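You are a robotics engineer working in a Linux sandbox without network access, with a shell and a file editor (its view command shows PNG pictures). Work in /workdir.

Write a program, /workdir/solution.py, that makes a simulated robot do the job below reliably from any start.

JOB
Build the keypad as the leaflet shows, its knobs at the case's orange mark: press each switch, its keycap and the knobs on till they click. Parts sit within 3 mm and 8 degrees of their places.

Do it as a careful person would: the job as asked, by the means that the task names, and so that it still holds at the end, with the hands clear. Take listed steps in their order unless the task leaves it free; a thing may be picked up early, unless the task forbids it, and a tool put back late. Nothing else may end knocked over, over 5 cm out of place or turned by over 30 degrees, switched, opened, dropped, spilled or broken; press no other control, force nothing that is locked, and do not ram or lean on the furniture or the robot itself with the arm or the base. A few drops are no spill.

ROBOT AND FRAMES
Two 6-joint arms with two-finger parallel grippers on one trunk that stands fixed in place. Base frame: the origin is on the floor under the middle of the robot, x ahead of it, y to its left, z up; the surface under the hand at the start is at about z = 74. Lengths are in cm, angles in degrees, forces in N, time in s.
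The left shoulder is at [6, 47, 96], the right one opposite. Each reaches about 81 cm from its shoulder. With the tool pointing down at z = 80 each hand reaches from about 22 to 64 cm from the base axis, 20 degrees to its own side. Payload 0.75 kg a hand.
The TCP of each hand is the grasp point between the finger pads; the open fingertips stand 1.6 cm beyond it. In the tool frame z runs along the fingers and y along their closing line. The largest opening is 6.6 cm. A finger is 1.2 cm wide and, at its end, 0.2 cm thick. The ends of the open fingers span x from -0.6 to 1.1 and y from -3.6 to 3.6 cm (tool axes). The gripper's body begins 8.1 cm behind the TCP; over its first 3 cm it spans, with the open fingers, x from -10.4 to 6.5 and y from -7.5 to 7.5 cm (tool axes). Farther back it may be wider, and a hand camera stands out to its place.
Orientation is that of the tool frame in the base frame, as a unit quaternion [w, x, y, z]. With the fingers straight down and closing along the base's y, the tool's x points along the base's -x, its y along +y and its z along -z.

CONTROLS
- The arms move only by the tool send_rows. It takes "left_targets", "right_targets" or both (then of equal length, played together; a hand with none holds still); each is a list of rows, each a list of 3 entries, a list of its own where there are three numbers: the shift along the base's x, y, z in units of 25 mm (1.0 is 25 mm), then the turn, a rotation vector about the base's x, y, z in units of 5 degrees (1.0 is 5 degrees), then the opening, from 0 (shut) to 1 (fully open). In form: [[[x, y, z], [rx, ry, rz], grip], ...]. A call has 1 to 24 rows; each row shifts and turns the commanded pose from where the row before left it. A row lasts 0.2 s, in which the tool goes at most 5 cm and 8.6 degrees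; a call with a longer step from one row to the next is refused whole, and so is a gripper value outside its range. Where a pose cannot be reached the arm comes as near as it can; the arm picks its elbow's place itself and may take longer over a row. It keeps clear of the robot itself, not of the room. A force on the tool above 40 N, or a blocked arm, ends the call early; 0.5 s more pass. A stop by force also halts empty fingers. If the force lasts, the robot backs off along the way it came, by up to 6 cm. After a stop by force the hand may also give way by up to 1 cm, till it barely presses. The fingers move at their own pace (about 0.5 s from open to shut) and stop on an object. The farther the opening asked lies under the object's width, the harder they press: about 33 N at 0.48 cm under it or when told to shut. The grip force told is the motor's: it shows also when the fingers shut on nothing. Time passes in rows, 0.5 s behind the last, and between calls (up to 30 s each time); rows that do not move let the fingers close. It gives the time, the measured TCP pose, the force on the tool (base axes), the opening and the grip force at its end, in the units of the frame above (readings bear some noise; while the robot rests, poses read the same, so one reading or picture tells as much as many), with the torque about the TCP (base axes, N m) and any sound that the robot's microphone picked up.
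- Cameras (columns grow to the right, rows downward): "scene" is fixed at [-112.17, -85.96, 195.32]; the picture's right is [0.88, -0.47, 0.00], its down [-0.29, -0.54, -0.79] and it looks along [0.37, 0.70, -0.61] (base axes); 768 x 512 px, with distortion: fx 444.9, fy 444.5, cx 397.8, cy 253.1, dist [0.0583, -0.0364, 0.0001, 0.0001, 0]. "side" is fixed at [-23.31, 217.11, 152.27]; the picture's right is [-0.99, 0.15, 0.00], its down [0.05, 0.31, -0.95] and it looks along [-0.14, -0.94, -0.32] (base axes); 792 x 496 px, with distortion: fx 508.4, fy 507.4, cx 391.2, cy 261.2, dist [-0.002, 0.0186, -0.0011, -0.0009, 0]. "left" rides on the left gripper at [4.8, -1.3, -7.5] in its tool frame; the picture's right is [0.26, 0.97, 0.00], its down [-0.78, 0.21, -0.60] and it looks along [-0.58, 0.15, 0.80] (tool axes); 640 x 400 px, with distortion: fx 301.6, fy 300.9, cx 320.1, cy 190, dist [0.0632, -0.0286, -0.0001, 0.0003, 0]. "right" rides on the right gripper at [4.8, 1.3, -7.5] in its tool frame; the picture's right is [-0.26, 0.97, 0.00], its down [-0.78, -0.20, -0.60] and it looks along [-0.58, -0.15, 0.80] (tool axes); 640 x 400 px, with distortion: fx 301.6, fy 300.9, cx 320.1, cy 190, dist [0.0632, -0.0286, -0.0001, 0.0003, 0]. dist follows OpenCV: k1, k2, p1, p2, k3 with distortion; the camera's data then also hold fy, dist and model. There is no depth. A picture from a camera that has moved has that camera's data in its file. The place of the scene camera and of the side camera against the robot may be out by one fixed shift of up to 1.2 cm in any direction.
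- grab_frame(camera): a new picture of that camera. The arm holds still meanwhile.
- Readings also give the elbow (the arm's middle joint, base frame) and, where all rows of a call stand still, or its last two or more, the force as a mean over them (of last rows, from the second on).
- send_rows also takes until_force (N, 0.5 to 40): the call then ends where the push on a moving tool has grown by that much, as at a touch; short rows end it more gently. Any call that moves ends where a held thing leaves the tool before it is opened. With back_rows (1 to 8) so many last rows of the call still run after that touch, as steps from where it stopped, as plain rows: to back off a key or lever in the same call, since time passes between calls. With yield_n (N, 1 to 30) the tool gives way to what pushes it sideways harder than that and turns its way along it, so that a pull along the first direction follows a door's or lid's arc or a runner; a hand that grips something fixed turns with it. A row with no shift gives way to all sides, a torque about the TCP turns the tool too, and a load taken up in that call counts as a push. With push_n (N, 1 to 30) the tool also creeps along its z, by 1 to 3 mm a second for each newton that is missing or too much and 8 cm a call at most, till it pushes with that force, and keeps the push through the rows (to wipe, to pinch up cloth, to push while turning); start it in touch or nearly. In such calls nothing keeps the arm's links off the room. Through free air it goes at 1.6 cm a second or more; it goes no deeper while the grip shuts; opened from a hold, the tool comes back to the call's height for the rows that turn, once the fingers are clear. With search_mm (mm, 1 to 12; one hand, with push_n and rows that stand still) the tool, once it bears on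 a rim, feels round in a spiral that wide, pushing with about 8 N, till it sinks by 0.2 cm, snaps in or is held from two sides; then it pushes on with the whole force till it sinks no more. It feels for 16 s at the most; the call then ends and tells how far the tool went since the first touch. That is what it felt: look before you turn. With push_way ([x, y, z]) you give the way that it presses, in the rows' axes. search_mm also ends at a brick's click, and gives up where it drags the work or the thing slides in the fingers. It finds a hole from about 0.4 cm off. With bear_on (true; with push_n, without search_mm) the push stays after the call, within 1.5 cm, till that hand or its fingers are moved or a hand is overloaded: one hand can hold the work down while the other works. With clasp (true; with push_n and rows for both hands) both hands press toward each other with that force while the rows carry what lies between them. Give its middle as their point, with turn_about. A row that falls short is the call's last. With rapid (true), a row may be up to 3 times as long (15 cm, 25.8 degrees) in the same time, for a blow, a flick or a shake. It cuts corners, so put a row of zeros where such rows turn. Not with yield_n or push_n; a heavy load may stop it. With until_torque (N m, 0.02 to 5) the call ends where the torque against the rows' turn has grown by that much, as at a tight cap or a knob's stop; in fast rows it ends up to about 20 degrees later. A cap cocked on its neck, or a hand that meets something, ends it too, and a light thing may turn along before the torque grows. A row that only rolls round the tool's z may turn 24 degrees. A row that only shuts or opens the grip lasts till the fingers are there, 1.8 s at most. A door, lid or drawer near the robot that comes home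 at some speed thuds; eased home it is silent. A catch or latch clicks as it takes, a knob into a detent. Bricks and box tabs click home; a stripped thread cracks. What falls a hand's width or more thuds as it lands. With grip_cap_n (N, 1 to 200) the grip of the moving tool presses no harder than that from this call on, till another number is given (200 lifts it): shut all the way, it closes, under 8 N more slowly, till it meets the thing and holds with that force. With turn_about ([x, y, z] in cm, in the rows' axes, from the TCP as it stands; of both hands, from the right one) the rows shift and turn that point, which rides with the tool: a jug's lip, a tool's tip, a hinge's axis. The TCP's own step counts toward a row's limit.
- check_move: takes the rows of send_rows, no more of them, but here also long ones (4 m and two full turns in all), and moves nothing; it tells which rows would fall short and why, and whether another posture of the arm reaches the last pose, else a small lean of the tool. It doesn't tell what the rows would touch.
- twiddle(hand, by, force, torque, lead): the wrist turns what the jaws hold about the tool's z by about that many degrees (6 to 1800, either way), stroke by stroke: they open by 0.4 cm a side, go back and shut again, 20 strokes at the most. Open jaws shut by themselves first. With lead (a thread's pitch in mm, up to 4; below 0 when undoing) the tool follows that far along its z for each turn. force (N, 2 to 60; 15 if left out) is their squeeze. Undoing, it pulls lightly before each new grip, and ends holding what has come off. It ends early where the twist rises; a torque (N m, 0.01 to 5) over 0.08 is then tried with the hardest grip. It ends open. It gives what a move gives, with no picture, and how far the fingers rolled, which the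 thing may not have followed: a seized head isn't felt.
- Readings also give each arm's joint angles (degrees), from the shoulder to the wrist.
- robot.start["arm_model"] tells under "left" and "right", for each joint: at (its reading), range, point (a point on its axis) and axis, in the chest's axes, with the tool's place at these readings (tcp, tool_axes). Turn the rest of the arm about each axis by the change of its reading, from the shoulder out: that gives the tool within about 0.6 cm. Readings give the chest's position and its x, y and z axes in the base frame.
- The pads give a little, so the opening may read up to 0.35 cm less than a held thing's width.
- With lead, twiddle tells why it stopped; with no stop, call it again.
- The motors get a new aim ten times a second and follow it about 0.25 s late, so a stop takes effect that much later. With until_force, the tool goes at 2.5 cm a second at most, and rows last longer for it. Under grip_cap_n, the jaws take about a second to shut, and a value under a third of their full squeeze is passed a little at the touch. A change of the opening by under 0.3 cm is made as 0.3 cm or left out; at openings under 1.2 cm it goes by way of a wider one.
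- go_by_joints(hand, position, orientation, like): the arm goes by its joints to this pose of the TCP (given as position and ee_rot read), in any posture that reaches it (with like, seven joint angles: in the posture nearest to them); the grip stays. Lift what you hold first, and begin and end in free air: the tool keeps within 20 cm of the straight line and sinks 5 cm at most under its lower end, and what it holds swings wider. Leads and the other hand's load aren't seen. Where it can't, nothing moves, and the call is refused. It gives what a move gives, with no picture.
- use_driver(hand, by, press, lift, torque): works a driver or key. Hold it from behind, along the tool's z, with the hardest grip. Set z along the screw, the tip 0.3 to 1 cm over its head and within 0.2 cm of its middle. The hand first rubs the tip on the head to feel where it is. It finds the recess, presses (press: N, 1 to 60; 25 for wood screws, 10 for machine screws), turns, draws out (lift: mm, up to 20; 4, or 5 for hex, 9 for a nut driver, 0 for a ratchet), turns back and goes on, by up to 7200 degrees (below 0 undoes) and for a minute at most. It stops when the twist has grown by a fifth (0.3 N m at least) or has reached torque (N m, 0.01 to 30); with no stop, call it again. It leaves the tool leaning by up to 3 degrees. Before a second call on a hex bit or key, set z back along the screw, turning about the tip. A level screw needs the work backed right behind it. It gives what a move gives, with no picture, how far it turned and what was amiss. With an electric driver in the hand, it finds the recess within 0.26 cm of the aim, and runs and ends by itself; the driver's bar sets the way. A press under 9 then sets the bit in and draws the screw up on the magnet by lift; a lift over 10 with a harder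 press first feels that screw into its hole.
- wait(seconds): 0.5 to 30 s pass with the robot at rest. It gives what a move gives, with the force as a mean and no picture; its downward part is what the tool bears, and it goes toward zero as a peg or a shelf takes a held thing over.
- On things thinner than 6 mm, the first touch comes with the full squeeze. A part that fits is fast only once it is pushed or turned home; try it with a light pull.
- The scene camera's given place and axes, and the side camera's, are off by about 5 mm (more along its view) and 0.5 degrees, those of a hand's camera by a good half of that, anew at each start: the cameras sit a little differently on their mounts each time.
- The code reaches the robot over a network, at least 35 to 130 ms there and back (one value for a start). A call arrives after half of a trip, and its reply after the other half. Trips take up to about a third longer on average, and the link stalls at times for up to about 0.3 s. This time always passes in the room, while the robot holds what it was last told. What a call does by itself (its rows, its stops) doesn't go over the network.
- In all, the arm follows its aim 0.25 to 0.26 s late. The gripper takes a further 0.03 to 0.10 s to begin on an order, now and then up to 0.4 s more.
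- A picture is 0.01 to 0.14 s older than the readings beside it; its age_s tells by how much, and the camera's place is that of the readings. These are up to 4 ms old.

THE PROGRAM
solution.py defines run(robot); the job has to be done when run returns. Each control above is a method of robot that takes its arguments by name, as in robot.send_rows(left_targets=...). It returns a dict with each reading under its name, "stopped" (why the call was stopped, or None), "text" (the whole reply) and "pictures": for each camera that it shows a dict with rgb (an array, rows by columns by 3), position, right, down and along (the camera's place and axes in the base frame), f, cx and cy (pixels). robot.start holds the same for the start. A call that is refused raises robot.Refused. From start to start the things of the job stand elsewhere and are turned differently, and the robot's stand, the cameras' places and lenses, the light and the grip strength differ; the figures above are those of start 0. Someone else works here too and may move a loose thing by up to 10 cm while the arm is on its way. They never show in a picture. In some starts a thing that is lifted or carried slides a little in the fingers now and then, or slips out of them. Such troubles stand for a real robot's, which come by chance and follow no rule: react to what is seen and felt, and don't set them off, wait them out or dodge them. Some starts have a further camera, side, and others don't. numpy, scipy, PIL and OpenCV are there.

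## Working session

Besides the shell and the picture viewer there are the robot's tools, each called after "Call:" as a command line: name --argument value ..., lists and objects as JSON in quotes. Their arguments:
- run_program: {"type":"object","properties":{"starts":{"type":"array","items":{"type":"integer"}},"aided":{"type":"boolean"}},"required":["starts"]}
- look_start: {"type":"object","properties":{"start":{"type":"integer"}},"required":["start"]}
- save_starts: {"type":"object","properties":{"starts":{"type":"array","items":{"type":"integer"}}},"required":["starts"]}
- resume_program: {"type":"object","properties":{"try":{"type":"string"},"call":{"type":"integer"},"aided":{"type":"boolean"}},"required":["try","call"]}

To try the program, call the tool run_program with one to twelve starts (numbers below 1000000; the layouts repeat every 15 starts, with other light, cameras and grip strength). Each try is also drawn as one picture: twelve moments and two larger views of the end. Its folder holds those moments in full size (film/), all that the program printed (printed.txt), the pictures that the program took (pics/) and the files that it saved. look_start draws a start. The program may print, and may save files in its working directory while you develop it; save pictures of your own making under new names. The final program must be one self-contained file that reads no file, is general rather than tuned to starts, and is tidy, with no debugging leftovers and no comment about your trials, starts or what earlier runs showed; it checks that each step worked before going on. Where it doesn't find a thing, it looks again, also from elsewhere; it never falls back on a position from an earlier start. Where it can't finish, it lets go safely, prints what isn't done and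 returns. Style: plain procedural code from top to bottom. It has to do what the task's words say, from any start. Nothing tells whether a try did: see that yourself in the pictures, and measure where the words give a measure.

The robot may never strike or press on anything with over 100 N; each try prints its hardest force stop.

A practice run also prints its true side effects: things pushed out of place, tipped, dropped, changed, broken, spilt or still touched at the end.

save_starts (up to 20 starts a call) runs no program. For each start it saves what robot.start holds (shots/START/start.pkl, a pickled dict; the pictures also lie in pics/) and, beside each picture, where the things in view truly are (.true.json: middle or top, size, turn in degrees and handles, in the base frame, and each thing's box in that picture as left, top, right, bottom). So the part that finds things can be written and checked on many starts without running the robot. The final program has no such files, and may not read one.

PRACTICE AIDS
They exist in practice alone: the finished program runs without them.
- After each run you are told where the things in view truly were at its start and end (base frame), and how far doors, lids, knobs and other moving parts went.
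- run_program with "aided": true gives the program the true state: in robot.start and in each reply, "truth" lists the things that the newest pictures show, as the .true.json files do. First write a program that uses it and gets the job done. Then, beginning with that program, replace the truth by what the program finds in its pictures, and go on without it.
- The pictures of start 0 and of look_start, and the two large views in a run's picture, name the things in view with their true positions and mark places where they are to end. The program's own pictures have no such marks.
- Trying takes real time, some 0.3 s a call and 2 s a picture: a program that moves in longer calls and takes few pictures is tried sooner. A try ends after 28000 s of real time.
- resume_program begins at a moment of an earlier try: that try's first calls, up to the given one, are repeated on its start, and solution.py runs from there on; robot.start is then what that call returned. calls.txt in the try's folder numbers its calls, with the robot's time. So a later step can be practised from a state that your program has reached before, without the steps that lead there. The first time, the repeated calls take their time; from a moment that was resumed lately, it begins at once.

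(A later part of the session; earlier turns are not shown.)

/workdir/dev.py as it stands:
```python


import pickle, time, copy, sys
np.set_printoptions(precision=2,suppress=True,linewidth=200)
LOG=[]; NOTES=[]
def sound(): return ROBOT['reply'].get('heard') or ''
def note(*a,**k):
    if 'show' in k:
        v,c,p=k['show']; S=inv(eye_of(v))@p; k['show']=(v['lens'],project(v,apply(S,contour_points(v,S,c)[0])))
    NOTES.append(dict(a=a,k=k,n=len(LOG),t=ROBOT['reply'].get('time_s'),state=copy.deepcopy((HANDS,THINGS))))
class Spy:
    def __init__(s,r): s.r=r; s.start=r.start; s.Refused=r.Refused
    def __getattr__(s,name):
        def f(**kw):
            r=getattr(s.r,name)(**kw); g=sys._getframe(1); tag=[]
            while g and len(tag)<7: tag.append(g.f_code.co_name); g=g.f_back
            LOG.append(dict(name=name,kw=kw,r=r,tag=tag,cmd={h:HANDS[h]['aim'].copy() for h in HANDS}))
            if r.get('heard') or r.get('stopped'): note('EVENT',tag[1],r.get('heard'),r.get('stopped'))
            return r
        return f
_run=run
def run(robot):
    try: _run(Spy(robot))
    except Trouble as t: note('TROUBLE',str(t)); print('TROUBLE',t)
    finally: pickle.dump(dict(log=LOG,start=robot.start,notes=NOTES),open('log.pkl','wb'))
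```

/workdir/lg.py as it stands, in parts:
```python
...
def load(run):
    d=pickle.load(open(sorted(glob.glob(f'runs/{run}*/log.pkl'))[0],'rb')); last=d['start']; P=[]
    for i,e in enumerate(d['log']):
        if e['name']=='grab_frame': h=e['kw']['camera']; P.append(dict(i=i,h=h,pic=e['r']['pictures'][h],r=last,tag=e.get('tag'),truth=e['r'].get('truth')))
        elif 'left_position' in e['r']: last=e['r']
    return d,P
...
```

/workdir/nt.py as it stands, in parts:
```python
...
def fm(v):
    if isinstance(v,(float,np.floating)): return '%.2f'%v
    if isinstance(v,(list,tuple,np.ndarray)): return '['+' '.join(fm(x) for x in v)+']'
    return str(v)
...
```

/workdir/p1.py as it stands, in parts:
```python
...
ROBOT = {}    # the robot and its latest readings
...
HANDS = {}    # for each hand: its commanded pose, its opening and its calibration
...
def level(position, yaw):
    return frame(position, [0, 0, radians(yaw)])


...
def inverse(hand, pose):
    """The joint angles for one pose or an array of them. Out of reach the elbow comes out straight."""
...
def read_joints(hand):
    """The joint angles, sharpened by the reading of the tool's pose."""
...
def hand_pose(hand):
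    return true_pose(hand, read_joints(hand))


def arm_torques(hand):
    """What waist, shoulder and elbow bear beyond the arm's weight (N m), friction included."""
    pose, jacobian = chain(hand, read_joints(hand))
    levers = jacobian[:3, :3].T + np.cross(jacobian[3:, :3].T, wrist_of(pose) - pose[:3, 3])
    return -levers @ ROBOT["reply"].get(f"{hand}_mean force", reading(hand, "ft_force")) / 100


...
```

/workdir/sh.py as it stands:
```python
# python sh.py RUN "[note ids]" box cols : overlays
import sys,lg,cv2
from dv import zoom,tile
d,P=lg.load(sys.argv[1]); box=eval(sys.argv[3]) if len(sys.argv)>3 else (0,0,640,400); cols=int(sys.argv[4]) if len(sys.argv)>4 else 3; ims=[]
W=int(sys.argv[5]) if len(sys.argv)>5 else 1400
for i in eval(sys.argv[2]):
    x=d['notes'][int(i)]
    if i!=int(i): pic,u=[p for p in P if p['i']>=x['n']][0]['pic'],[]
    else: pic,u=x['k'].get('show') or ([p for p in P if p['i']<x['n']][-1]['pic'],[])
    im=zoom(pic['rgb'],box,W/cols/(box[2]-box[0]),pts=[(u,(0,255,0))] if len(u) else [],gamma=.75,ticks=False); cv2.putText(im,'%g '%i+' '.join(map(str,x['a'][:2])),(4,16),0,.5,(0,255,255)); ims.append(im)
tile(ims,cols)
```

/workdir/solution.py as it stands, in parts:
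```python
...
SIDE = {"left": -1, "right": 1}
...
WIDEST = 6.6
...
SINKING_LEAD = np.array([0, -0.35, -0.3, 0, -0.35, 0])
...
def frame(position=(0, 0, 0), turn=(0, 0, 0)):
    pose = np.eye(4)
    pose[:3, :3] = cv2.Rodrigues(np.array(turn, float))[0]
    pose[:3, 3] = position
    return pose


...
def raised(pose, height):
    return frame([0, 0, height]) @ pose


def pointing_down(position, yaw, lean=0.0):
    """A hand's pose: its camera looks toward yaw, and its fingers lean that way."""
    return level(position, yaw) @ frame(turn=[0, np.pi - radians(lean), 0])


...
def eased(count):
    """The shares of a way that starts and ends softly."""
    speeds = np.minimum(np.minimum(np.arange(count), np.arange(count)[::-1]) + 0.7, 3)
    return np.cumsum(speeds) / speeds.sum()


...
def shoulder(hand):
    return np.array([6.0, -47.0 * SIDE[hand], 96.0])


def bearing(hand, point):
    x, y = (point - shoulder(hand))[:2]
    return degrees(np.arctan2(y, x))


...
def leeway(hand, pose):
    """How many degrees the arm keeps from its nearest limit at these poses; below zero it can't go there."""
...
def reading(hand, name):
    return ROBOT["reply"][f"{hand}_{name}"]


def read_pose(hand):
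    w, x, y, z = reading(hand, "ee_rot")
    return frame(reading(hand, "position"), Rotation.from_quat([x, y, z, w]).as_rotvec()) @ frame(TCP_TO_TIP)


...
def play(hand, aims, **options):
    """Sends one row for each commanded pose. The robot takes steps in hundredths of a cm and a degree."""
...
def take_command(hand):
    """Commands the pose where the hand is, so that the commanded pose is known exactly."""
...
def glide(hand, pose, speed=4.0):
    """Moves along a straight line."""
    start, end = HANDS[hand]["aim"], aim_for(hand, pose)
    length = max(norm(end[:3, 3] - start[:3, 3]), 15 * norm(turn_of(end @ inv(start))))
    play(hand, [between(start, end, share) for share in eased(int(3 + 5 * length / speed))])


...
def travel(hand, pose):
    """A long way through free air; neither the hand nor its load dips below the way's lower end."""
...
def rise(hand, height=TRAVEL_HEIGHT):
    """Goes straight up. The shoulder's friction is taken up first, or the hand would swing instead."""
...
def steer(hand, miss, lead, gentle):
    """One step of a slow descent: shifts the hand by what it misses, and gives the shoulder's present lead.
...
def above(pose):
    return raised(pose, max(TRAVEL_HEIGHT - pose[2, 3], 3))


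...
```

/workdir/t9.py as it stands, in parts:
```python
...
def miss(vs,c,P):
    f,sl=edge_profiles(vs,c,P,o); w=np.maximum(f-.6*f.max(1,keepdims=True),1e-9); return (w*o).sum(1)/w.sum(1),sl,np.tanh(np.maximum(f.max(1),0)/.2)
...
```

```bash
cd /workdir; for s in 2 4; do python nt.py 028_start$s 'sunk|press|EVENT.*(steer|pop|stop)|home|truth.*cap|False|TROUB' 24 | sed 's/lead=[-0-9.]* //; s/ f=\[[^]]*\]//' | cut -c1-150; done; cat > ds.py <<'E'
import sys,glob,pickle,numpy as np
np.set_printoptions(precision=2,suppress=True,linewidth=200); M=[]
for r in sys.argv[1:]:
  for f in sorted(glob.glob(f'runs/{r}*/log.pkl')):
    d=pickle.load(open(f,'rb')); M+=[x['k']['miss'] for x in d['notes'] if x['a'][0]=='descend' and 'press' not in d['log'][x['n']-1]['tag']]
M=np.array(M); print(len(M),'lateral',np.percentile(np.hypot(M[:,0],M[:,1]),[50,75,90,97,100]),'z',np.percentile(M[:,2],[0,5,25,50,75,95,100]))
E
python ds.py 028; python sh.py 028_start2 "[-8,-7,-2]" "(200,40,460,260)" 3 1050; cp v/a.png v/b.png;  python sh.py 028_start4 "[-8,-7,-2]" "(200,40,460,260)" 3 1050; python -c "
import cv2,numpy as np
cv2.imwrite('v/a.png',np.vstack([cv2.imread(f'v/{s}.png') for s in 'ba']))"
```

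```text
#32 c146 sunk 6 at=[-0.08 -0.01 -0.01]
#35 c152 home board n=302 sup=1.00 d=[-0.00 -0.00 -0.01 0.03 0.02 -0.01]
#44 c186 sunk 5 at=[-0.03 -0.05 0.19]
#47 c192 home plate n=282 sup=0.98 d=[-0.01 -0.00 -0.03 0.01 -0.03 0.12]
#56 c228 sunk 6 at=[0.03 -0.07 -0.04]
#59 c234 home red switch n=82 sup=1.00 d=[-0.04 0.02 -0.01 0.01 -0.00 0.05]
#63 c251 pressed red switch [snap] fz=[9 13 16 20] at=[-0.01 -0.06 -0.20]
#65 c256 home red switch n=89 sup=1.00 d=[-0.03 -0.01 -0.00 0.02 -0.02 -0.07]
#75 c289 sunk 4 at=[0.03 0.02 0.16]
#78 c295 home yellow switch n=82 sup=1.00 d=[0.01 0.02 -0.00 -0.01 0.02 -0.42]
#82 c311 pressed yellow switch [snap] fz=[9 12 16] at=[-0.01 -0.18 -0.18]
#84 c316 home yellow switch n=89 sup=0.98 d=[-0.03 -0.02 -0.00 0.02 -0.02 -0.70]
#94 c352 sunk 7 at=[0.00 -0.04 -0.05]
#97 c358 home green switch n=82 sup=1.00 d=[-0.03 0.01 -0.00 -0.00 0.01 -0.26]
#101 c374 pressed green switch [snap] fz=[10 12 17] at=[-0.00 -0.12 -0.15]
#103 c379 home green switch n=89 sup=1.00 d=[-0.02 -0.01 -0.01 0.01 -0.00 -0.66]
#113 c412 sunk 4 at=[0.02 -0.02 0.11]
#116 c418 home blue switch n=82 sup=1.00 d=[0.03 -0.01 -0.00 0.00 0.00 -0.33]
#120 c434 pressed blue switch [snap] fz=[10 13 15] at=[0.00 -0.08 -0.14]
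#122 c439 home blue switch n=89 sup=1.00 d=[-0.03 -0.00 -0.01 0.01 0.01 -0.70]
#132 c473 sunk 5 at=[0.05 -0.04 -0.01]
#135 c479 home purple switch n=82 sup=1.00 d=[-0.02 0.05 -0.01 0.01 0.02 -0.13]
#139 c496 pressed purple switch [snap] fz=[8 13 14 18] at=[-0.02 -0.11 -0.13]
#141 c501 home purple switch n=89 sup=0.93 d=[0.06 0.01 -0.01 0.01 0.01 -0.69]
#151 c532 sunk 4 at=[0.00 -0.01 -0.08]
#153 c538 truth red cap case [32.60 0.20] 128 [-7.40 -0.05 77.00 78.10] yaw 1 tilt 0 
#154 c538 home red cap n=77 sup=0.83 d=[0.01 0.01 0.01 -0.01 -0.02 0.65]
#158 c552 pressed red cap [snap] fz=[8 12 15] at=[-0.03 -0.12 -0.25]
#160 c557 home red cap n=77 sup=1.00 d=[0.05 -0.03 0.01 -0.00 -0.03 0.08]
#161 c557 truth red cap case [32.60 0.20] 128 [-7.40 -0.05 76.90 78.00] yaw 0 tilt 0 
#170 c587 sunk 3 at=[0.05 -0.15 0.90]
#171 c593 fit case False n=81 sup=0.70 moved=[-0.53 0.73 0.00] yaw=0.01
#172 c593 TROUBLE the case isn't where it was 
#32 c147 sunk 7 at=[0.07 -0.01 -0.07]
#35 c153 home board n=178 sup=0.98 d=[0.00 -0.00 -0.01 -0.01 0.00 0.01]
#44 c186 sunk 3 at=[0.06 0.04 0.39]
#47 c192 home plate n=291 sup=0.99 d=[-0.01 -0.00 -0.03 0.02 -0.06 -0.01]
#56 c224 sunk 3 at=[-0.03 0.03 0.23]
#59 c230 home red switch n=89 sup=0.97 d=[0.06 0.00 0.00 -0.00 0.01 0.52]
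#63 c244 pressed red switch [snap] fz=[9 14 17] at=[-0.01 0.18 0.00]
#65 c249 home red switch n=89 sup=1.00 d=[0.02 -0.03 -0.00 -0.00 0.03 -0.02]
#75 c279 sunk 3 at=[-0.02 0.03 0.34]
#78 c285 home yellow switch n=82 sup=1.00 d=[0.04 -0.00 0.00 -0.00 0.01 -1.32]
#82 c301 pressed yellow switch [snap] fz=[10 14 18] at=[-0.03 0.09 -0.13]
#84 c306 home yellow switch n=89 sup=0.99 d=[0.07 -0.01 -0.00 0.00 0.02 -1.08]
#94 c338 sunk 5 at=[-0.01 0.05 0.13]
#97 c344 home green switch n=89 sup=1.00 d=[0.14 -0.00 -0.00 -0.01 0.03 -0.21]
#101 c357 pressed green switch [snap] fz=[10 13] at=[-0.02 -0.11 -0.15]
#103 c362 home green switch n=89 sup=1.00 d=[0.08 -0.00 -0.00 -0.00 0.02 -0.43]
#113 c392 sunk 3 at=[-0.02 -0.10 0.43]
#116 c398 home blue switch n=82 sup=1.00 d=[0.08 -0.02 -0.00 -0.00 0.00 -0.71]
#120 c414 pressed blue switch [snap] fz=[10 13 19] at=[0.02 0.04 -0.18]
#122 c419 home blue switch n=89 sup=1.00 d=[0.08 -0.00 -0.01 -0.00 0.02 -0.34]
#132 c452 sunk 5 at=[0.00 0.04 0.06]
#135 c458 home purple switch n=89 sup=0.97 d=[-0.03 0.02 -0.01 0.00 -0.00 0.45]
#139 c476 pressed purple switch [snap] fz=[9 13 17 22 25 28 30] at=[-0.04 0.24 -0.18]
#141 c481 home purple switch n=89 sup=0.98 d=[0.05 -0.00 -0.01 0.01 -0.01 0.22]
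#151 c513 sunk 4 at=[-0.06 -0.00 0.07]
#153 c519 truth red cap case [33.30 1.00] -30 [-7.34 -0.08 77.00 78.10] yaw 90 tilt 0 
#154 c519 home red cap n=61 sup=1.00 d=[-0.04 -0.03 0.01 0.03 0.01 1.18]
#158 c532 pressed red cap [snap] fz=[10 17] at=[0.04 0.09 -0.12]
#160 c537 home red cap n=58 sup=1.00 d=[-0.09 0.00 0.01 0.02 0.01 0.97]
#161 c537 truth red cap case [33.30 1.00] -30 [-7.39 0.00 76.90 78.00] yaw 91 tilt 0 
#170 c568 sunk 4 at=[0.06 0.05 -0.01]
#172 c574 truth yellow cap case [33.30 1.00] -30 [-5.20 0.00 77.00 78.10] yaw 89 tilt 0 
#173 c574 home yellow cap n=59 sup=0.90 d=[0.25 -0.03 0.01 0.03 -0.00 -0.47]
#174 c574 TROUBLE the yellow cap didn't go in 
38 lateral [0.05 0.07 0.11 0.15 0.21] z [-0.49 -0.13 -0.02  0.04  0.1   0.31  0.55]
```

View /workdir/v/a.png

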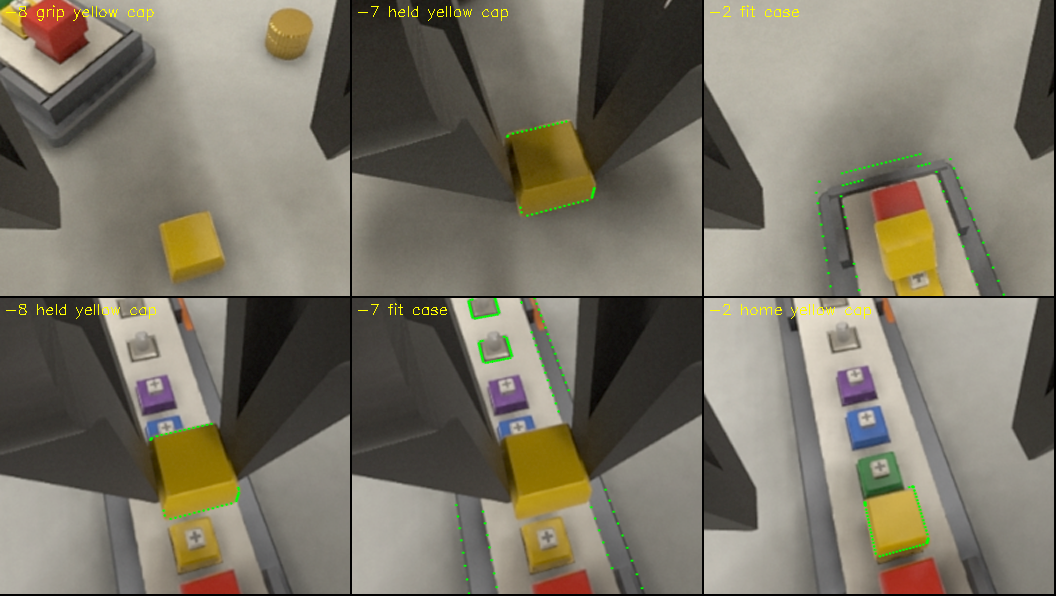

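```bash
cd /workdir; cat > t23.py <<'E'
from off import *
from nt import fm
for run in sys.argv[2:]:
  d,P=lg.load(run); HANDS.update(d['notes'][-1]['state'][0])
  for x in d['notes']:
    if x['a'][0]=='descend' and 'press' not in d['log'][x['n']-1]['tag'] and (x['k']['miss'][2]>float(sys.argv[1]) or norm(x['k']['miss'][:2])>.16):
        h=x['a'][1]; ROBOT['reply']=d['log'][x['n']-1]['r']; g=hand_pose(h)[:3,3]+x['k']['miss']; q=read_joints(h); print(run,x['n'],h,np.round(degrees(q)),d['log'][x['n']-1]['tag'][3])
        for i in range(x['n']-7,x['n']):
            e=d['log'][i]; ROBOT['reply']=e['r']; q=read_joints(h); u=inverse(h,e['cmd'][h])
            print('   ',fm(level([0,0,0],-degrees(q[0]))[:3,:3]@(hand_pose(h)[:3,3]-g)),fm(degrees(q)[[1,2,4]]),'lead',fm(degrees(u-q)[[1,2,4]]),'T',fm(arm_torques(h)[1:]))
E
python t23.py .2 028_start2 028_start4
```

```text
028_start2 269 right [  38.   74.   35.  -18.   50. -140.] pick
    [0.03 -0.03 3.15] [70.85 34.93 52.84] lead [-0.32 -0.45 -0.02] T [2.29 1.26]
    [0.08 -0.02 2.23] [71.61 35.34 51.47] lead [-0.14 -0.36 -0.01] T [2.74 1.64]
    [0.05 -0.01 1.26] [72.51 35.46 50.58] lead [-0.42 0.16 -0.33] T [2.77 1.60]
    [-0.16 -0.00 0.45] [73.05 35.87 50.07] lead [-0.42 -0.40 -0.19] T [2.84 0.27]
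    [-0.09 -0.02 0.20] [73.53 35.38 50.09] lead [-0.26 -0.83 0.05] T [2.25 -0.46]
    [-0.12 -0.00 -0.02] [73.72 35.41 49.93] lead [-0.17 -0.90 -0.01] T [2.01 -0.36]
    [-0.07 -0.01 -0.30] [74.20 34.99 49.92] lead [-0.37 -0.62 -0.14] T [2.89 0.40]
028_start4 100 left [-48.  76.  33.  18.  51. -34.] pick
    [-0.12 -0.18 2.83] [72.51 33.90 53.22] lead [-0.34 -1.00 0.23] T [2.40 -1.27]
    [-0.10 0.00 1.64] [74.08 32.99 52.89] lead [-0.71 -0.17 -0.55] T [2.35 -0.77]
    [0.03 0.01 1.03] [75.01 32.35 52.47] lead [-0.66 -0.39 -0.22] T [2.31 -0.45]
    [0.18 0.02 0.99] [75.07 32.46 51.84] lead [-0.33 -0.29 -0.15] T [3.43 1.68]
    [0.03 0.01 0.50] [75.08 33.40 50.92] lead [-0.52 -0.14 -0.09] T [2.05 1.12]
    [-0.05 0.02 0.16] [75.39 33.41 50.83] lead [-0.54 -0.26 -0.18] T [1.96 -0.14]
    [-0.13 0.02 -0.24] [75.76 33.40 50.68] lead [-0.78 -0.02 -0.36] T [2.15 1.09]
028_start4 165 left [-31.  71.  37.   5.  75. -87.] pick
    [0.21 -0.28 3.39] [68.02 35.10 79.21] lead [-0.71 0.79 -0.95] T [2.63 1.72]
    [0.04 -0.04 2.01] [68.54 36.79 77.00] lead [-0.42 -0.14 -0.32] T [2.92 0.99]
    [0.11 -0.01 1.29] [69.25 36.80 76.19] lead [-0.52 0.15 -0.41] T [2.91 1.31]
    [-0.05 0.01 0.63] [69.56 37.48 75.37] lead [-0.50 -0.23 -0.21] T [2.13 1.93]
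    [-0.01 -0.00 0.46] [69.75 37.45 75.15] lead [-0.26 -0.50 -0.11] T [2.42 0.82]
    [-0.09 0.01 0.11] [70.14 37.38 75.10] lead [-0.45 -0.42 -0.27] T [2.36 -0.50]
    [-0.07 -0.01 -0.24] [70.65 37.05 75.05] lead [-0.57 -0.46 -0.25] T [2.24 -1.05]
028_start4 206 right [ 15.  63.  53.   8.  59. 130.] pick
    [0.35 -0.02 3.32] [59.93 51.48 63.49] lead [-0.73 0.68 -0.61] T [2.86 2.20]
    [0.18 0.10 2.02] [60.50 53.09 61.00] lead [-0.49 -0.02 0.16] T [1.43 1.57]
    [-0.18 0.02 1.26] [60.73 54.20 60.01] lead [-0.24 -0.50 0.09] T [2.14 0.20]
    [-0.23 0.01 0.58] [61.45 54.20 59.51] lead [-0.08 -0.94 0.15] T [2.28 0.13]
    [-0.25 0.00 -0.11] [62.34 53.85 59.28] lead [-0.38 -0.88 0.08] T [1.55 -2.08]
    [-0.14 0.01 -0.26] [62.66 53.55 59.17] lead [-0.35 -1.07 0.32] T [2.16 -0.74]
    [-0.10 0.01 -0.27] [62.72 53.44 59.18] lead [-0.36 -0.79 0.09] T [2.04 -0.61]
028_start4 222 right [65. 65. 46.  9. 68. 94.] lower
    [0.26 -0.06 3.29] [61.92 45.30 72.01] lead [-0.41 0.01 -0.06] T [1.81 1.70]
    [-0.13 0.05 1.99] [62.24 47.31 69.90] lead [-0.27 -0.48 0.07] T [1.21 0.33]
    [-0.18 -0.01 1.13] [63.09 47.39 69.21] lead [-0.18 -0.71 0.02] T [1.89 0.33]
    [-0.15 -0.01 0.35] [63.97 47.23 68.63] lead [-0.27 -0.85 0.10] T [1.99 -0.02]
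    [-0.19 0.03 0.01] [64.37 47.14 68.49] lead [-0.30 -0.93 0.03] T [2.36 -0.48]
    [-0.10 0.00 -0.21] [64.77 46.79 68.44] lead [-0.36 -0.89 0.06] T [1.81 -1.61]
    [0.01 0.03 -0.31] [65.07 46.40 68.46] lead [-0.56 -0.45 -0.10] T [2.33 -0.86]
028_start4 261 right [ 18.  72.  39.  23.  53. 126.] pick
    [0.18 -0.08 3.30] [68.50 38.06 56.28] lead [-0.47 0.13 -0.30] T [2.66 2.08]
    [-0.12 0.04 1.67] [69.60 38.98 54.81] lead [-0.78 0.06 -0.43] T [2.22 -0.42]
    [-0.04 0.07 1.28] [70.14 38.76 54.47] lead [-0.34 -0.70 -0.02] T [2.63 0.50]
    [0.01 -0.02 0.58] [70.86 38.77 53.68] lead [-0.43 -0.52 0.06] T [2.11 0.42]
    [-0.08 -0.01 0.24] [70.93 39.33 53.05] lead [-0.32 -0.80 0.19] T [1.35 0.10]
    [-0.12 -0.01 0.08] [71.08 39.31 53.06] lead [-0.50 -0.53 0.00] T [1.95 -1.10]
    [-0.21 -0.00 -0.35] [71.54 39.20 53.01] lead [-0.51 -0.88 0.06] T [2.60 -1.45]
028_start4 374 right [ 17.  70.  41.  15.  58. 131.] pick
    [0.15 0.08 3.12] [66.47 40.27 61.87] lead [-0.70 0.20 -0.35] T [1.95 0.42]
    [0.09 -0.01 2.14] [67.05 41.10 60.41] lead [-0.37 0.01 -0.35] T [2.49 1.98]
    [-0.14 -0.04 1.11] [67.64 41.96 59.28] lead [-0.31 -0.52 -0.19] T [2.29 0.58]
    [-0.34 -0.01 0.16] [68.62 41.81 59.12] lead [-0.51 -0.84 -0.36] T [2.36 -1.26]
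    [0.14 -0.02 0.08] [69.59 40.09 59.42] lead [-0.65 -0.45 -0.16] T [1.89 -1.39]
    [0.13 -0.02 -0.24] [69.64 40.69 58.52] lead [-0.60 -0.12 -0.26] T [1.91 1.90]
    [0.03 0.00 -0.55] [69.71 41.18 58.00] lead [-0.61 -0.08 -0.32] T [1.82 1.38]
028_start4 565 right [64. 63. 48.  6. 69. 94.] lower
    [0.18 -0.26 3.23] [60.43 46.06 72.58] lead [-0.45 -0.06 -0.16] T [2.01 1.32]
    [0.14 -0.09 2.08] [61.20 46.87 70.99] lead [-0.61 0.38 -0.41] T [2.05 1.91]
    [0.03 0.05 1.35] [61.58 47.62 69.90] lead [-0.47 -0.02 -0.19] T [2.48 2.15]
    [-0.00 -0.01 0.84] [62.02 47.78 69.39] lead [-0.39 -0.07 -0.29] T [2.48 1.61]
    [-0.04 0.05 0.44] [62.39 47.88 69.04] lead [-0.38 -0.22 -0.28] T [2.02 0.75]
    [-0.03 -0.02 -0.03] [62.87 47.90 68.59] lead [-0.59 -0.17 -0.15] T [1.62 -1.28]
    [-0.02 -0.02 -0.24] [63.14 47.78 68.50] lead [-0.80 0.01 -0.22] T [2.00 1.86]
```

```bash
cd /workdir; cat > t24.py <<'E'
from off import *
from nt import fm
d,P=lg.load('027'); N=[x for x in d['notes'] if x['a'][0]=='ramp']
for a,b in ((30,64),(110,132)):
  for x in N[a:b]:
    k=x['k']; print(x['a'][1],fm((k['u']-N[a]['k']['u'])[[1,2,4]]),fm((k['q']-N[a]['k']['u'])[[1,2,4]]),fm(k['t'][1:]))
E
python t24.py
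```

```text
one [0.00 0.00 0.00] [1.19 -0.07 0.60] [1.21 -0.56]
one [-0.01 -0.15 0.00] [1.18 0.06 0.03] [0.22 0.08]
one [0.01 -0.17 0.10] [1.19 0.17 0.03] [-0.09 1.70]
one [0.02 -0.20 0.19] [1.20 0.25 0.01] [-0.10 1.42]
one [0.04 -0.23 0.29] [1.21 0.28 -0.06] [0.09 0.30]
one [0.05 -0.26 0.38] [1.22 0.29 -0.05] [0.28 0.34]
one [0.07 -0.29 0.47] [1.18 0.16 0.54] [0.30 -1.38]
one [0.08 -0.31 0.57] [1.20 0.09 0.56] [-0.11 -1.30]
one [0.10 -0.34 0.66] [1.22 0.01 0.62] [0.26 -0.93]
one [0.11 -0.37 0.76] [1.24 0.03 0.62] [0.04 1.12]
one [0.13 -0.40 0.85] [1.22 0.11 0.62] [-0.03 1.40]
one [0.14 -0.43 0.94] [1.22 0.17 0.58] [-0.05 1.13]
one [0.16 -0.45 1.04] [1.21 0.24 0.55] [-0.13 0.92]
one [0.17 -0.48 1.13] [1.23 -0.24 1.40] [0.89 -2.02]
one [0.19 -0.51 1.22] [1.25 -0.28 1.41] [0.82 0.11]
one [0.20 -0.54 1.32] [1.27 -0.17 1.21] [0.41 0.90]
one [0.22 -0.57 1.41] [1.28 -0.16 1.22] [0.23 0.52]
one [0.23 -0.59 1.50] [1.26 -0.08 1.19] [0.11 0.39]
one [0.22 -0.57 1.41] [1.28 -0.06 1.20] [0.31 1.16]
one [0.20 -0.54 1.32] [1.28 -0.05 1.21] [0.49 -0.30]
one [0.19 -0.51 1.22] [1.28 -0.06 1.20] [0.12 -0.76]
one [0.17 -0.48 1.13] [1.28 -0.13 1.24] [0.88 -1.97]
one [0.16 -0.45 1.04] [1.31 -0.25 1.31] [0.89 -1.63]
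one [0.14 -0.43 0.94] [1.33 -0.36 1.34] [0.76 -1.28]
one [0.13 -0.40 0.85] [1.36 -0.45 1.34] [1.09 -1.28]
one [0.11 -0.37 0.76] [1.38 -0.52 1.34] [1.00 -1.02]
one [0.10 -0.34 0.66] [1.39 -0.56 1.31] [1.23 -0.77]
one [0.08 -0.31 0.57] [1.41 -0.64 1.33] [1.26 -1.11]
one [0.07 -0.29 0.47] [1.45 -0.29 0.41] [0.16 1.77]
one [0.05 -0.26 0.38] [1.43 -0.24 0.39] [0.21 -0.03]
one [0.04 -0.23 0.29] [1.44 -0.22 0.36] [0.60 0.56]
one [0.02 -0.20 0.19] [1.45 -0.22 0.36] [0.28 0.17]
one [0.01 -0.17 0.10] [1.46 -0.22 0.35] [0.21 0.12]
one [-0.01 -0.15 0.00] [1.45 -0.22 0.36] [-0.00 -0.33]
still [0.00 0.00 0.00] [1.48 0.23 0.36] [-0.23 -0.46]
still [-0.01 -0.14 -0.00] [1.51 0.08 0.39] [-0.09 -1.13]
still [0.00 -0.16 0.09] [1.49 0.07 0.31] [0.10 -0.22]
still [0.02 -0.19 0.19] [1.48 0.00 0.33] [-0.17 -0.31]
still [0.03 -0.21 0.28] [1.48 -0.03 0.30] [0.09 -0.04]
still [0.04 -0.24 0.37] [1.47 -0.04 0.30] [0.10 -0.00]
still [0.06 -0.27 0.46] [1.46 0.05 0.21] [-0.24 1.28]
still [0.07 -0.29 0.56] [1.45 0.04 0.28] [-0.39 -0.57]
still [0.08 -0.32 0.65] [1.46 -0.01 0.33] [-0.48 -0.45]
still [0.10 -0.35 0.74] [1.42 0.15 0.31] [-0.68 1.30]
still [0.11 -0.37 0.84] [1.41 0.16 0.52] [-0.76 -0.89]
still [0.13 -0.40 0.93] [1.39 0.20 0.53] [-0.57 0.39]
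still [0.14 -0.42 1.02] [1.38 0.17 0.60] [-0.51 -0.55]
still [0.15 -0.45 1.11] [1.37 0.17 0.61] [-0.58 -0.40]
still [0.17 -0.48 1.21] [1.37 0.15 0.68] [-0.40 -0.32]
still [0.18 -0.50 1.30] [1.37 0.15 0.69] [-0.63 -0.36]
still [0.20 -0.53 1.39] [1.39 -0.32 1.62] [0.37 -1.43]
still [0.21 -0.55 1.49] [1.40 -0.42 1.63] [0.56 -1.16]
still [0.20 -0.53 1.39] [1.43 -0.51 1.65] [0.62 -0.74]
still [0.18 -0.50 1.30] [1.44 -0.56 1.69] [0.43 -0.48]
still [0.17 -0.48 1.21] [1.46 -0.62 1.72] [0.42 -0.65]
still [0.15 -0.45 1.11] [1.44 -0.63 1.73] [0.36 -0.48]
```

```bash
cd /workdir; cat > exprun.py <<'E'


def run(robot):
    ROBOT.update(robot=robot, reply=robot.start,sounds=[])
    for hand in SIDE:
        HANDS[hand] = {"aim": read_pose(hand), "opening": WIDEST, "grip": None, "load": [],"offsets": np.zeros(6), "shift": np.zeros(3), "base": np.zeros(3)}
        take_command(hand)
    main()
E
cat > exp.py <<'E'
GAPS=(2.0,1.2,.65,.3,0,-.3)
def plain(h,goal,gain=.7,slant=0,still=0,n=6,gaps=GAPS):
    out=level([0,0,0],bearing(h,goal))[:3,0]; last=3.2
    for gap in gaps:
        at=hand_pose(h)[:3,3]; miss=goal+[0,0,gap]-at
        track=goal-out*slant*(at[2]-goal[2])-at
        shift=np.r_[gain*track[:2],min(miss[2],0)]-out*slant*min(miss[2],0); s=HANDS[h]['aim']
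        play(h,[frame(shift*x)@s for x in np.r_[eased(n),np.ones(still)]]); yield gap
def old(h,goal):
    lead=SINKING_LEAD[1]
    for gap in GAPS:
        lead=steer(h,goal+[0,0,gap]-hand_pose(h)[:3,3],lead,gap<.2); yield gap
V={'old':(old,{}),'plain':(plain,{}),'still':(plain,dict(still=10,n=3)),'out':(plain,dict(slant=.15)),'in':(plain,dict(slant=-.15)),'low':(plain,dict(gain=.35))}
def main():
    h='right'; rng=np.random.default_rng(int(abs(reading(h,'position')[0])*100))
    for k in range(14):
        while True:
            p=np.array([*(shoulder(h)[:2]+rng.uniform(50,68)*np.array([1,-.05])),76.8]); lean=rng.choice([0,-12,-25]); P=pointing_down(p,rng.uniform(110,150),lean)
            if min(leeway(h,P),leeway(h,raised(P,9)))>1 and degrees(inverse(h,P)[2])<62: break
        for name,(f,kw) in V.items():
            out=level([0,0,0],bearing(h,p))[:3,0]
            rise(h); travel(h,above(P)); glide(h,raised(P,5)); glide(h,frame(-out*3.2*kw.get('slant',0))@raised(P,3.2))
            note('d',name,e=[level([0,0,0],-bearing(h,p))[:3,:3]@(hand_pose(h)[:3,3]-p-[0,0,gap]) for gap in f(h,p,**kw)],q=degrees(read_joints(h)))
E
cat p?.py exp.py exprun.py dev.py > solution.py
cat > t25.py <<'E'
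import sys,glob,pickle,numpy as np
np.set_printoptions(precision=2,suppress=True,linewidth=200); M={}
for f in sorted(glob.glob(f'runs/{sys.argv[1]}*/log.pkl')):
    for x in pickle.load(open(f,'rb'))['notes']:
        if x['a'][0]=='d': M.setdefault(x['a'][1],[]).append(x['k']['e'])
for n,E in M.items():
    E=10*np.array(E)[:,-5:]; print('%-7s'%n,len(E),'r',E[:,:,0].mean(0)[-3:],E[:,:,0].std(0),'t',np.sqrt((E[:,-3:,1]**2).mean(0)),'z',E[:,-2,2].mean().round(2),E[:,-2,2].std().round(2),'max',abs(E[:,-2]).max(0))
E
```

```text
(no output)
```

Call:
run_program --starts '[2,4]' --aided true

```text
start 2: the program ran to its end; ended at 1721 s after 841 calls; force stops 0; side effects: none; picture: runs/029_start2/film.png
truly, at the start (base frame, cm): keypad case middle [45.5, 9.4, 75.1], turned 164.0 degrees; keypad board middle [39.2, 29.9, 76.7], turned -117.0 degrees; switch plate middle [46.3, 26.3, 76.0], turned -117.0 degrees; red key switch middle [62.4, -20.8, 75.6], turned -83.0 degrees; yellow key switch middle [61.2, -10.1, 75.6], turned -83.0 degrees; green key switch middle [62.8, -24.4, 75.6], turned -83.0 degrees; blue key switch middle [61.6, -13.7, 75.6], turned -83.0 degrees; purple key switch middle [62.0, -17.3, 75.6], turned -83.0 degrees; red keycap middle [46.4, -10.8, 74.5], turned 117.0 degrees; yellow keycap middle [40.6, -14.3, 74.5], turned 93.0 degrees; green keycap middle [55.0, -1.7, 74.5], turned 137.0 degrees; blue keycap middle [53.4, -34.9, 74.5], turned 6.0 degrees; purple keycap middle [52.7, -18.2, 74.5], turned -65.0 degrees; brass knob middle [47.4, -5.9, 74.8], turned -122.0 degrees; brass knob middle [29.5, -14.1, 74.8], turned 138.0 degrees; plate rest middle [42.8, 28.1, 74.9], turned -117.0 degrees
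truly, at the end (base frame, cm): keypad case middle [45.5, 9.4, 75.1], turned 164.0 degrees; keypad board middle [39.2, 29.9, 76.7], turned -117.0 degrees; switch plate middle [46.3, 26.3, 76.0], turned -117.0 degrees; red key switch middle [62.4, -20.8, 75.6], turned -83.0 degrees; yellow key switch middle [61.2, -10.1, 75.6], turned -83.0 degrees; green key switch middle [62.8, -24.4, 75.6], turned -83.0 degrees; blue key switch middle [61.6, -13.7, 75.6], turned -83.0 degrees; purple key switch middle [62.0, -17.3, 75.6], turned -83.0 degrees; red keycap middle [46.4, -10.8, 74.5], turned 117.0 degrees; yellow keycap middle [40.6, -14.3, 74.5], turned 93.0 degrees; green keycap middle [55.0, -1.7, 74.5], turned 137.0 degrees; blue keycap middle [53.4, -34.9, 74.5], turned 6.0 degrees; purple keycap middle [52.7, -18.2, 74.5], turned -65.0 degrees; brass knob middle [47.4, -5.9, 74.8], turned -122.0 degrees; brass knob middle [29.5, -14.1, 74.8], turned 138.0 degrees; switch holder middle [62.0, -17.3, 74.4], turned -83.0 degrees

start 4: the program ran to its end; ended at 1749 s after 841 calls; force stops 0; side effects: none; picture: runs/029_start4/film.png
truly, at the start (base frame, cm): keypad case middle [53.2, 1.1, 75.1], turned -19.0 degrees; keypad board middle [48.3, 23.0, 76.7], turned -123.0 degrees; switch plate middle [55.0, 18.7, 76.0], turned -123.0 degrees; red key switch middle [59.7, -30.2, 75.6], turned -117.0 degrees; yellow key switch middle [64.5, -20.5, 75.6], turned -117.0 degrees; green key switch middle [58.1, -33.4, 75.6], turned -117.0 degrees; blue key switch middle [62.9, -23.8, 75.6], turned -117.0 degrees; purple key switch middle [61.3, -27.0, 75.6], turned -117.0 degrees; red keycap middle [48.5, -16.0, 74.5], turned -86.0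 degrees; yellow keycap middle [35.3, -28.2, 74.5], turned 108.0 degrees; green keycap middle [48.0, -9.1, 74.5], turned 176.0 degrees; blue keycap middle [41.8, -38.0, 74.5], turned -159.0 degrees; purple keycap middle [43.2, -31.1, 74.5], turned -116.0 degrees; brass knob middle [48.4, -22.3, 74.8], turned -107.0 degrees; brass knob middle [41.7, -26.6, 74.8], turned -143.0 degrees; switch holder middle [61.3, -27.0, 74.4], turned -117.0 degrees
truly, at the end (base frame, cm): keypad case middle [53.2, 1.1, 75.1], turned -19.0 degrees; keypad board middle [48.3, 23.0, 76.7], turned -123.0 degrees; switch plate middle [55.0, 18.7, 76.0], turned -123.0 degrees; red key switch middle [59.7, -30.2, 75.6], turned -117.0 degrees; yellow key switch middle [64.5, -20.5, 75.6], turned -117.0 degrees; green key switch middle [58.1, -33.4, 75.6], turned -117.0 degrees; blue key switch middle [62.9, -23.8, 75.6], turned -117.0 degrees; purple key switch middle [61.3, -27.0, 75.6], turned -117.0 degrees; red keycap middle [48.5, -16.0, 74.5], turned -86.0 degrees; yellow keycap middle [35.3, -28.2, 74.5], turned 108.0 degrees; green keycap middle [48.0, -9.1, 74.5], turned 176.0 degrees; blue keycap middle [41.8, -38.0, 74.5], turned -159.0 degrees; purple keycap middle [43.2, -31.1, 74.5], turned -116.0 degrees; brass knob middle [48.4, -22.3, 74.8], turned -107.0 degrees; brass knob middle [41.7, -26.6, 74.8], turned -143.0 degrees; switch holder middle [61.3, -27.0, 74.4], turned -117.0 degrees
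```

```bash
cd /workdir; python t25.py 029
```

```text
old     28 r [-0.45 -0.44 -0.29] [0.7  0.91 0.89 0.94 0.74] t [0.22 0.23 0.19] z -0.88 1.37 max [2.36 0.53 4.47]
plain   28 r [-1.01 -0.94 -0.78] [0.78 0.9  0.98 0.93 1.04] t [0.43 0.48 0.51] z -0.74 1.25 max [2.68 1.34 3.96]
still   28 r [-0.84 -0.76 -0.73] [0.67 0.74 0.78 0.8  0.69] t [0.35 0.41 0.35] z -0.36 1.05 max [2.26 1.39 2.53]
out     28 r [-1.09 -0.12  0.53] [1.18 1.21 1.07 0.74 0.63] t [0.34 0.4  0.51] z -0.02 1.13 max [1.69 0.87 3.34]
in      28 r [ 0.29 -0.47 -0.62] [0.95 0.96 0.53 0.74 0.81] t [0.36 0.42 0.43] z -0.15 1.27 max [2.74 1.29 4.59]
low     28 r [-0.19 -0.4  -0.82] [0.56 0.57 0.65 0.83 0.81] t [0.38 0.31 0.22] z -0.17 0.94 max [2.42 0.7  2.31]
```

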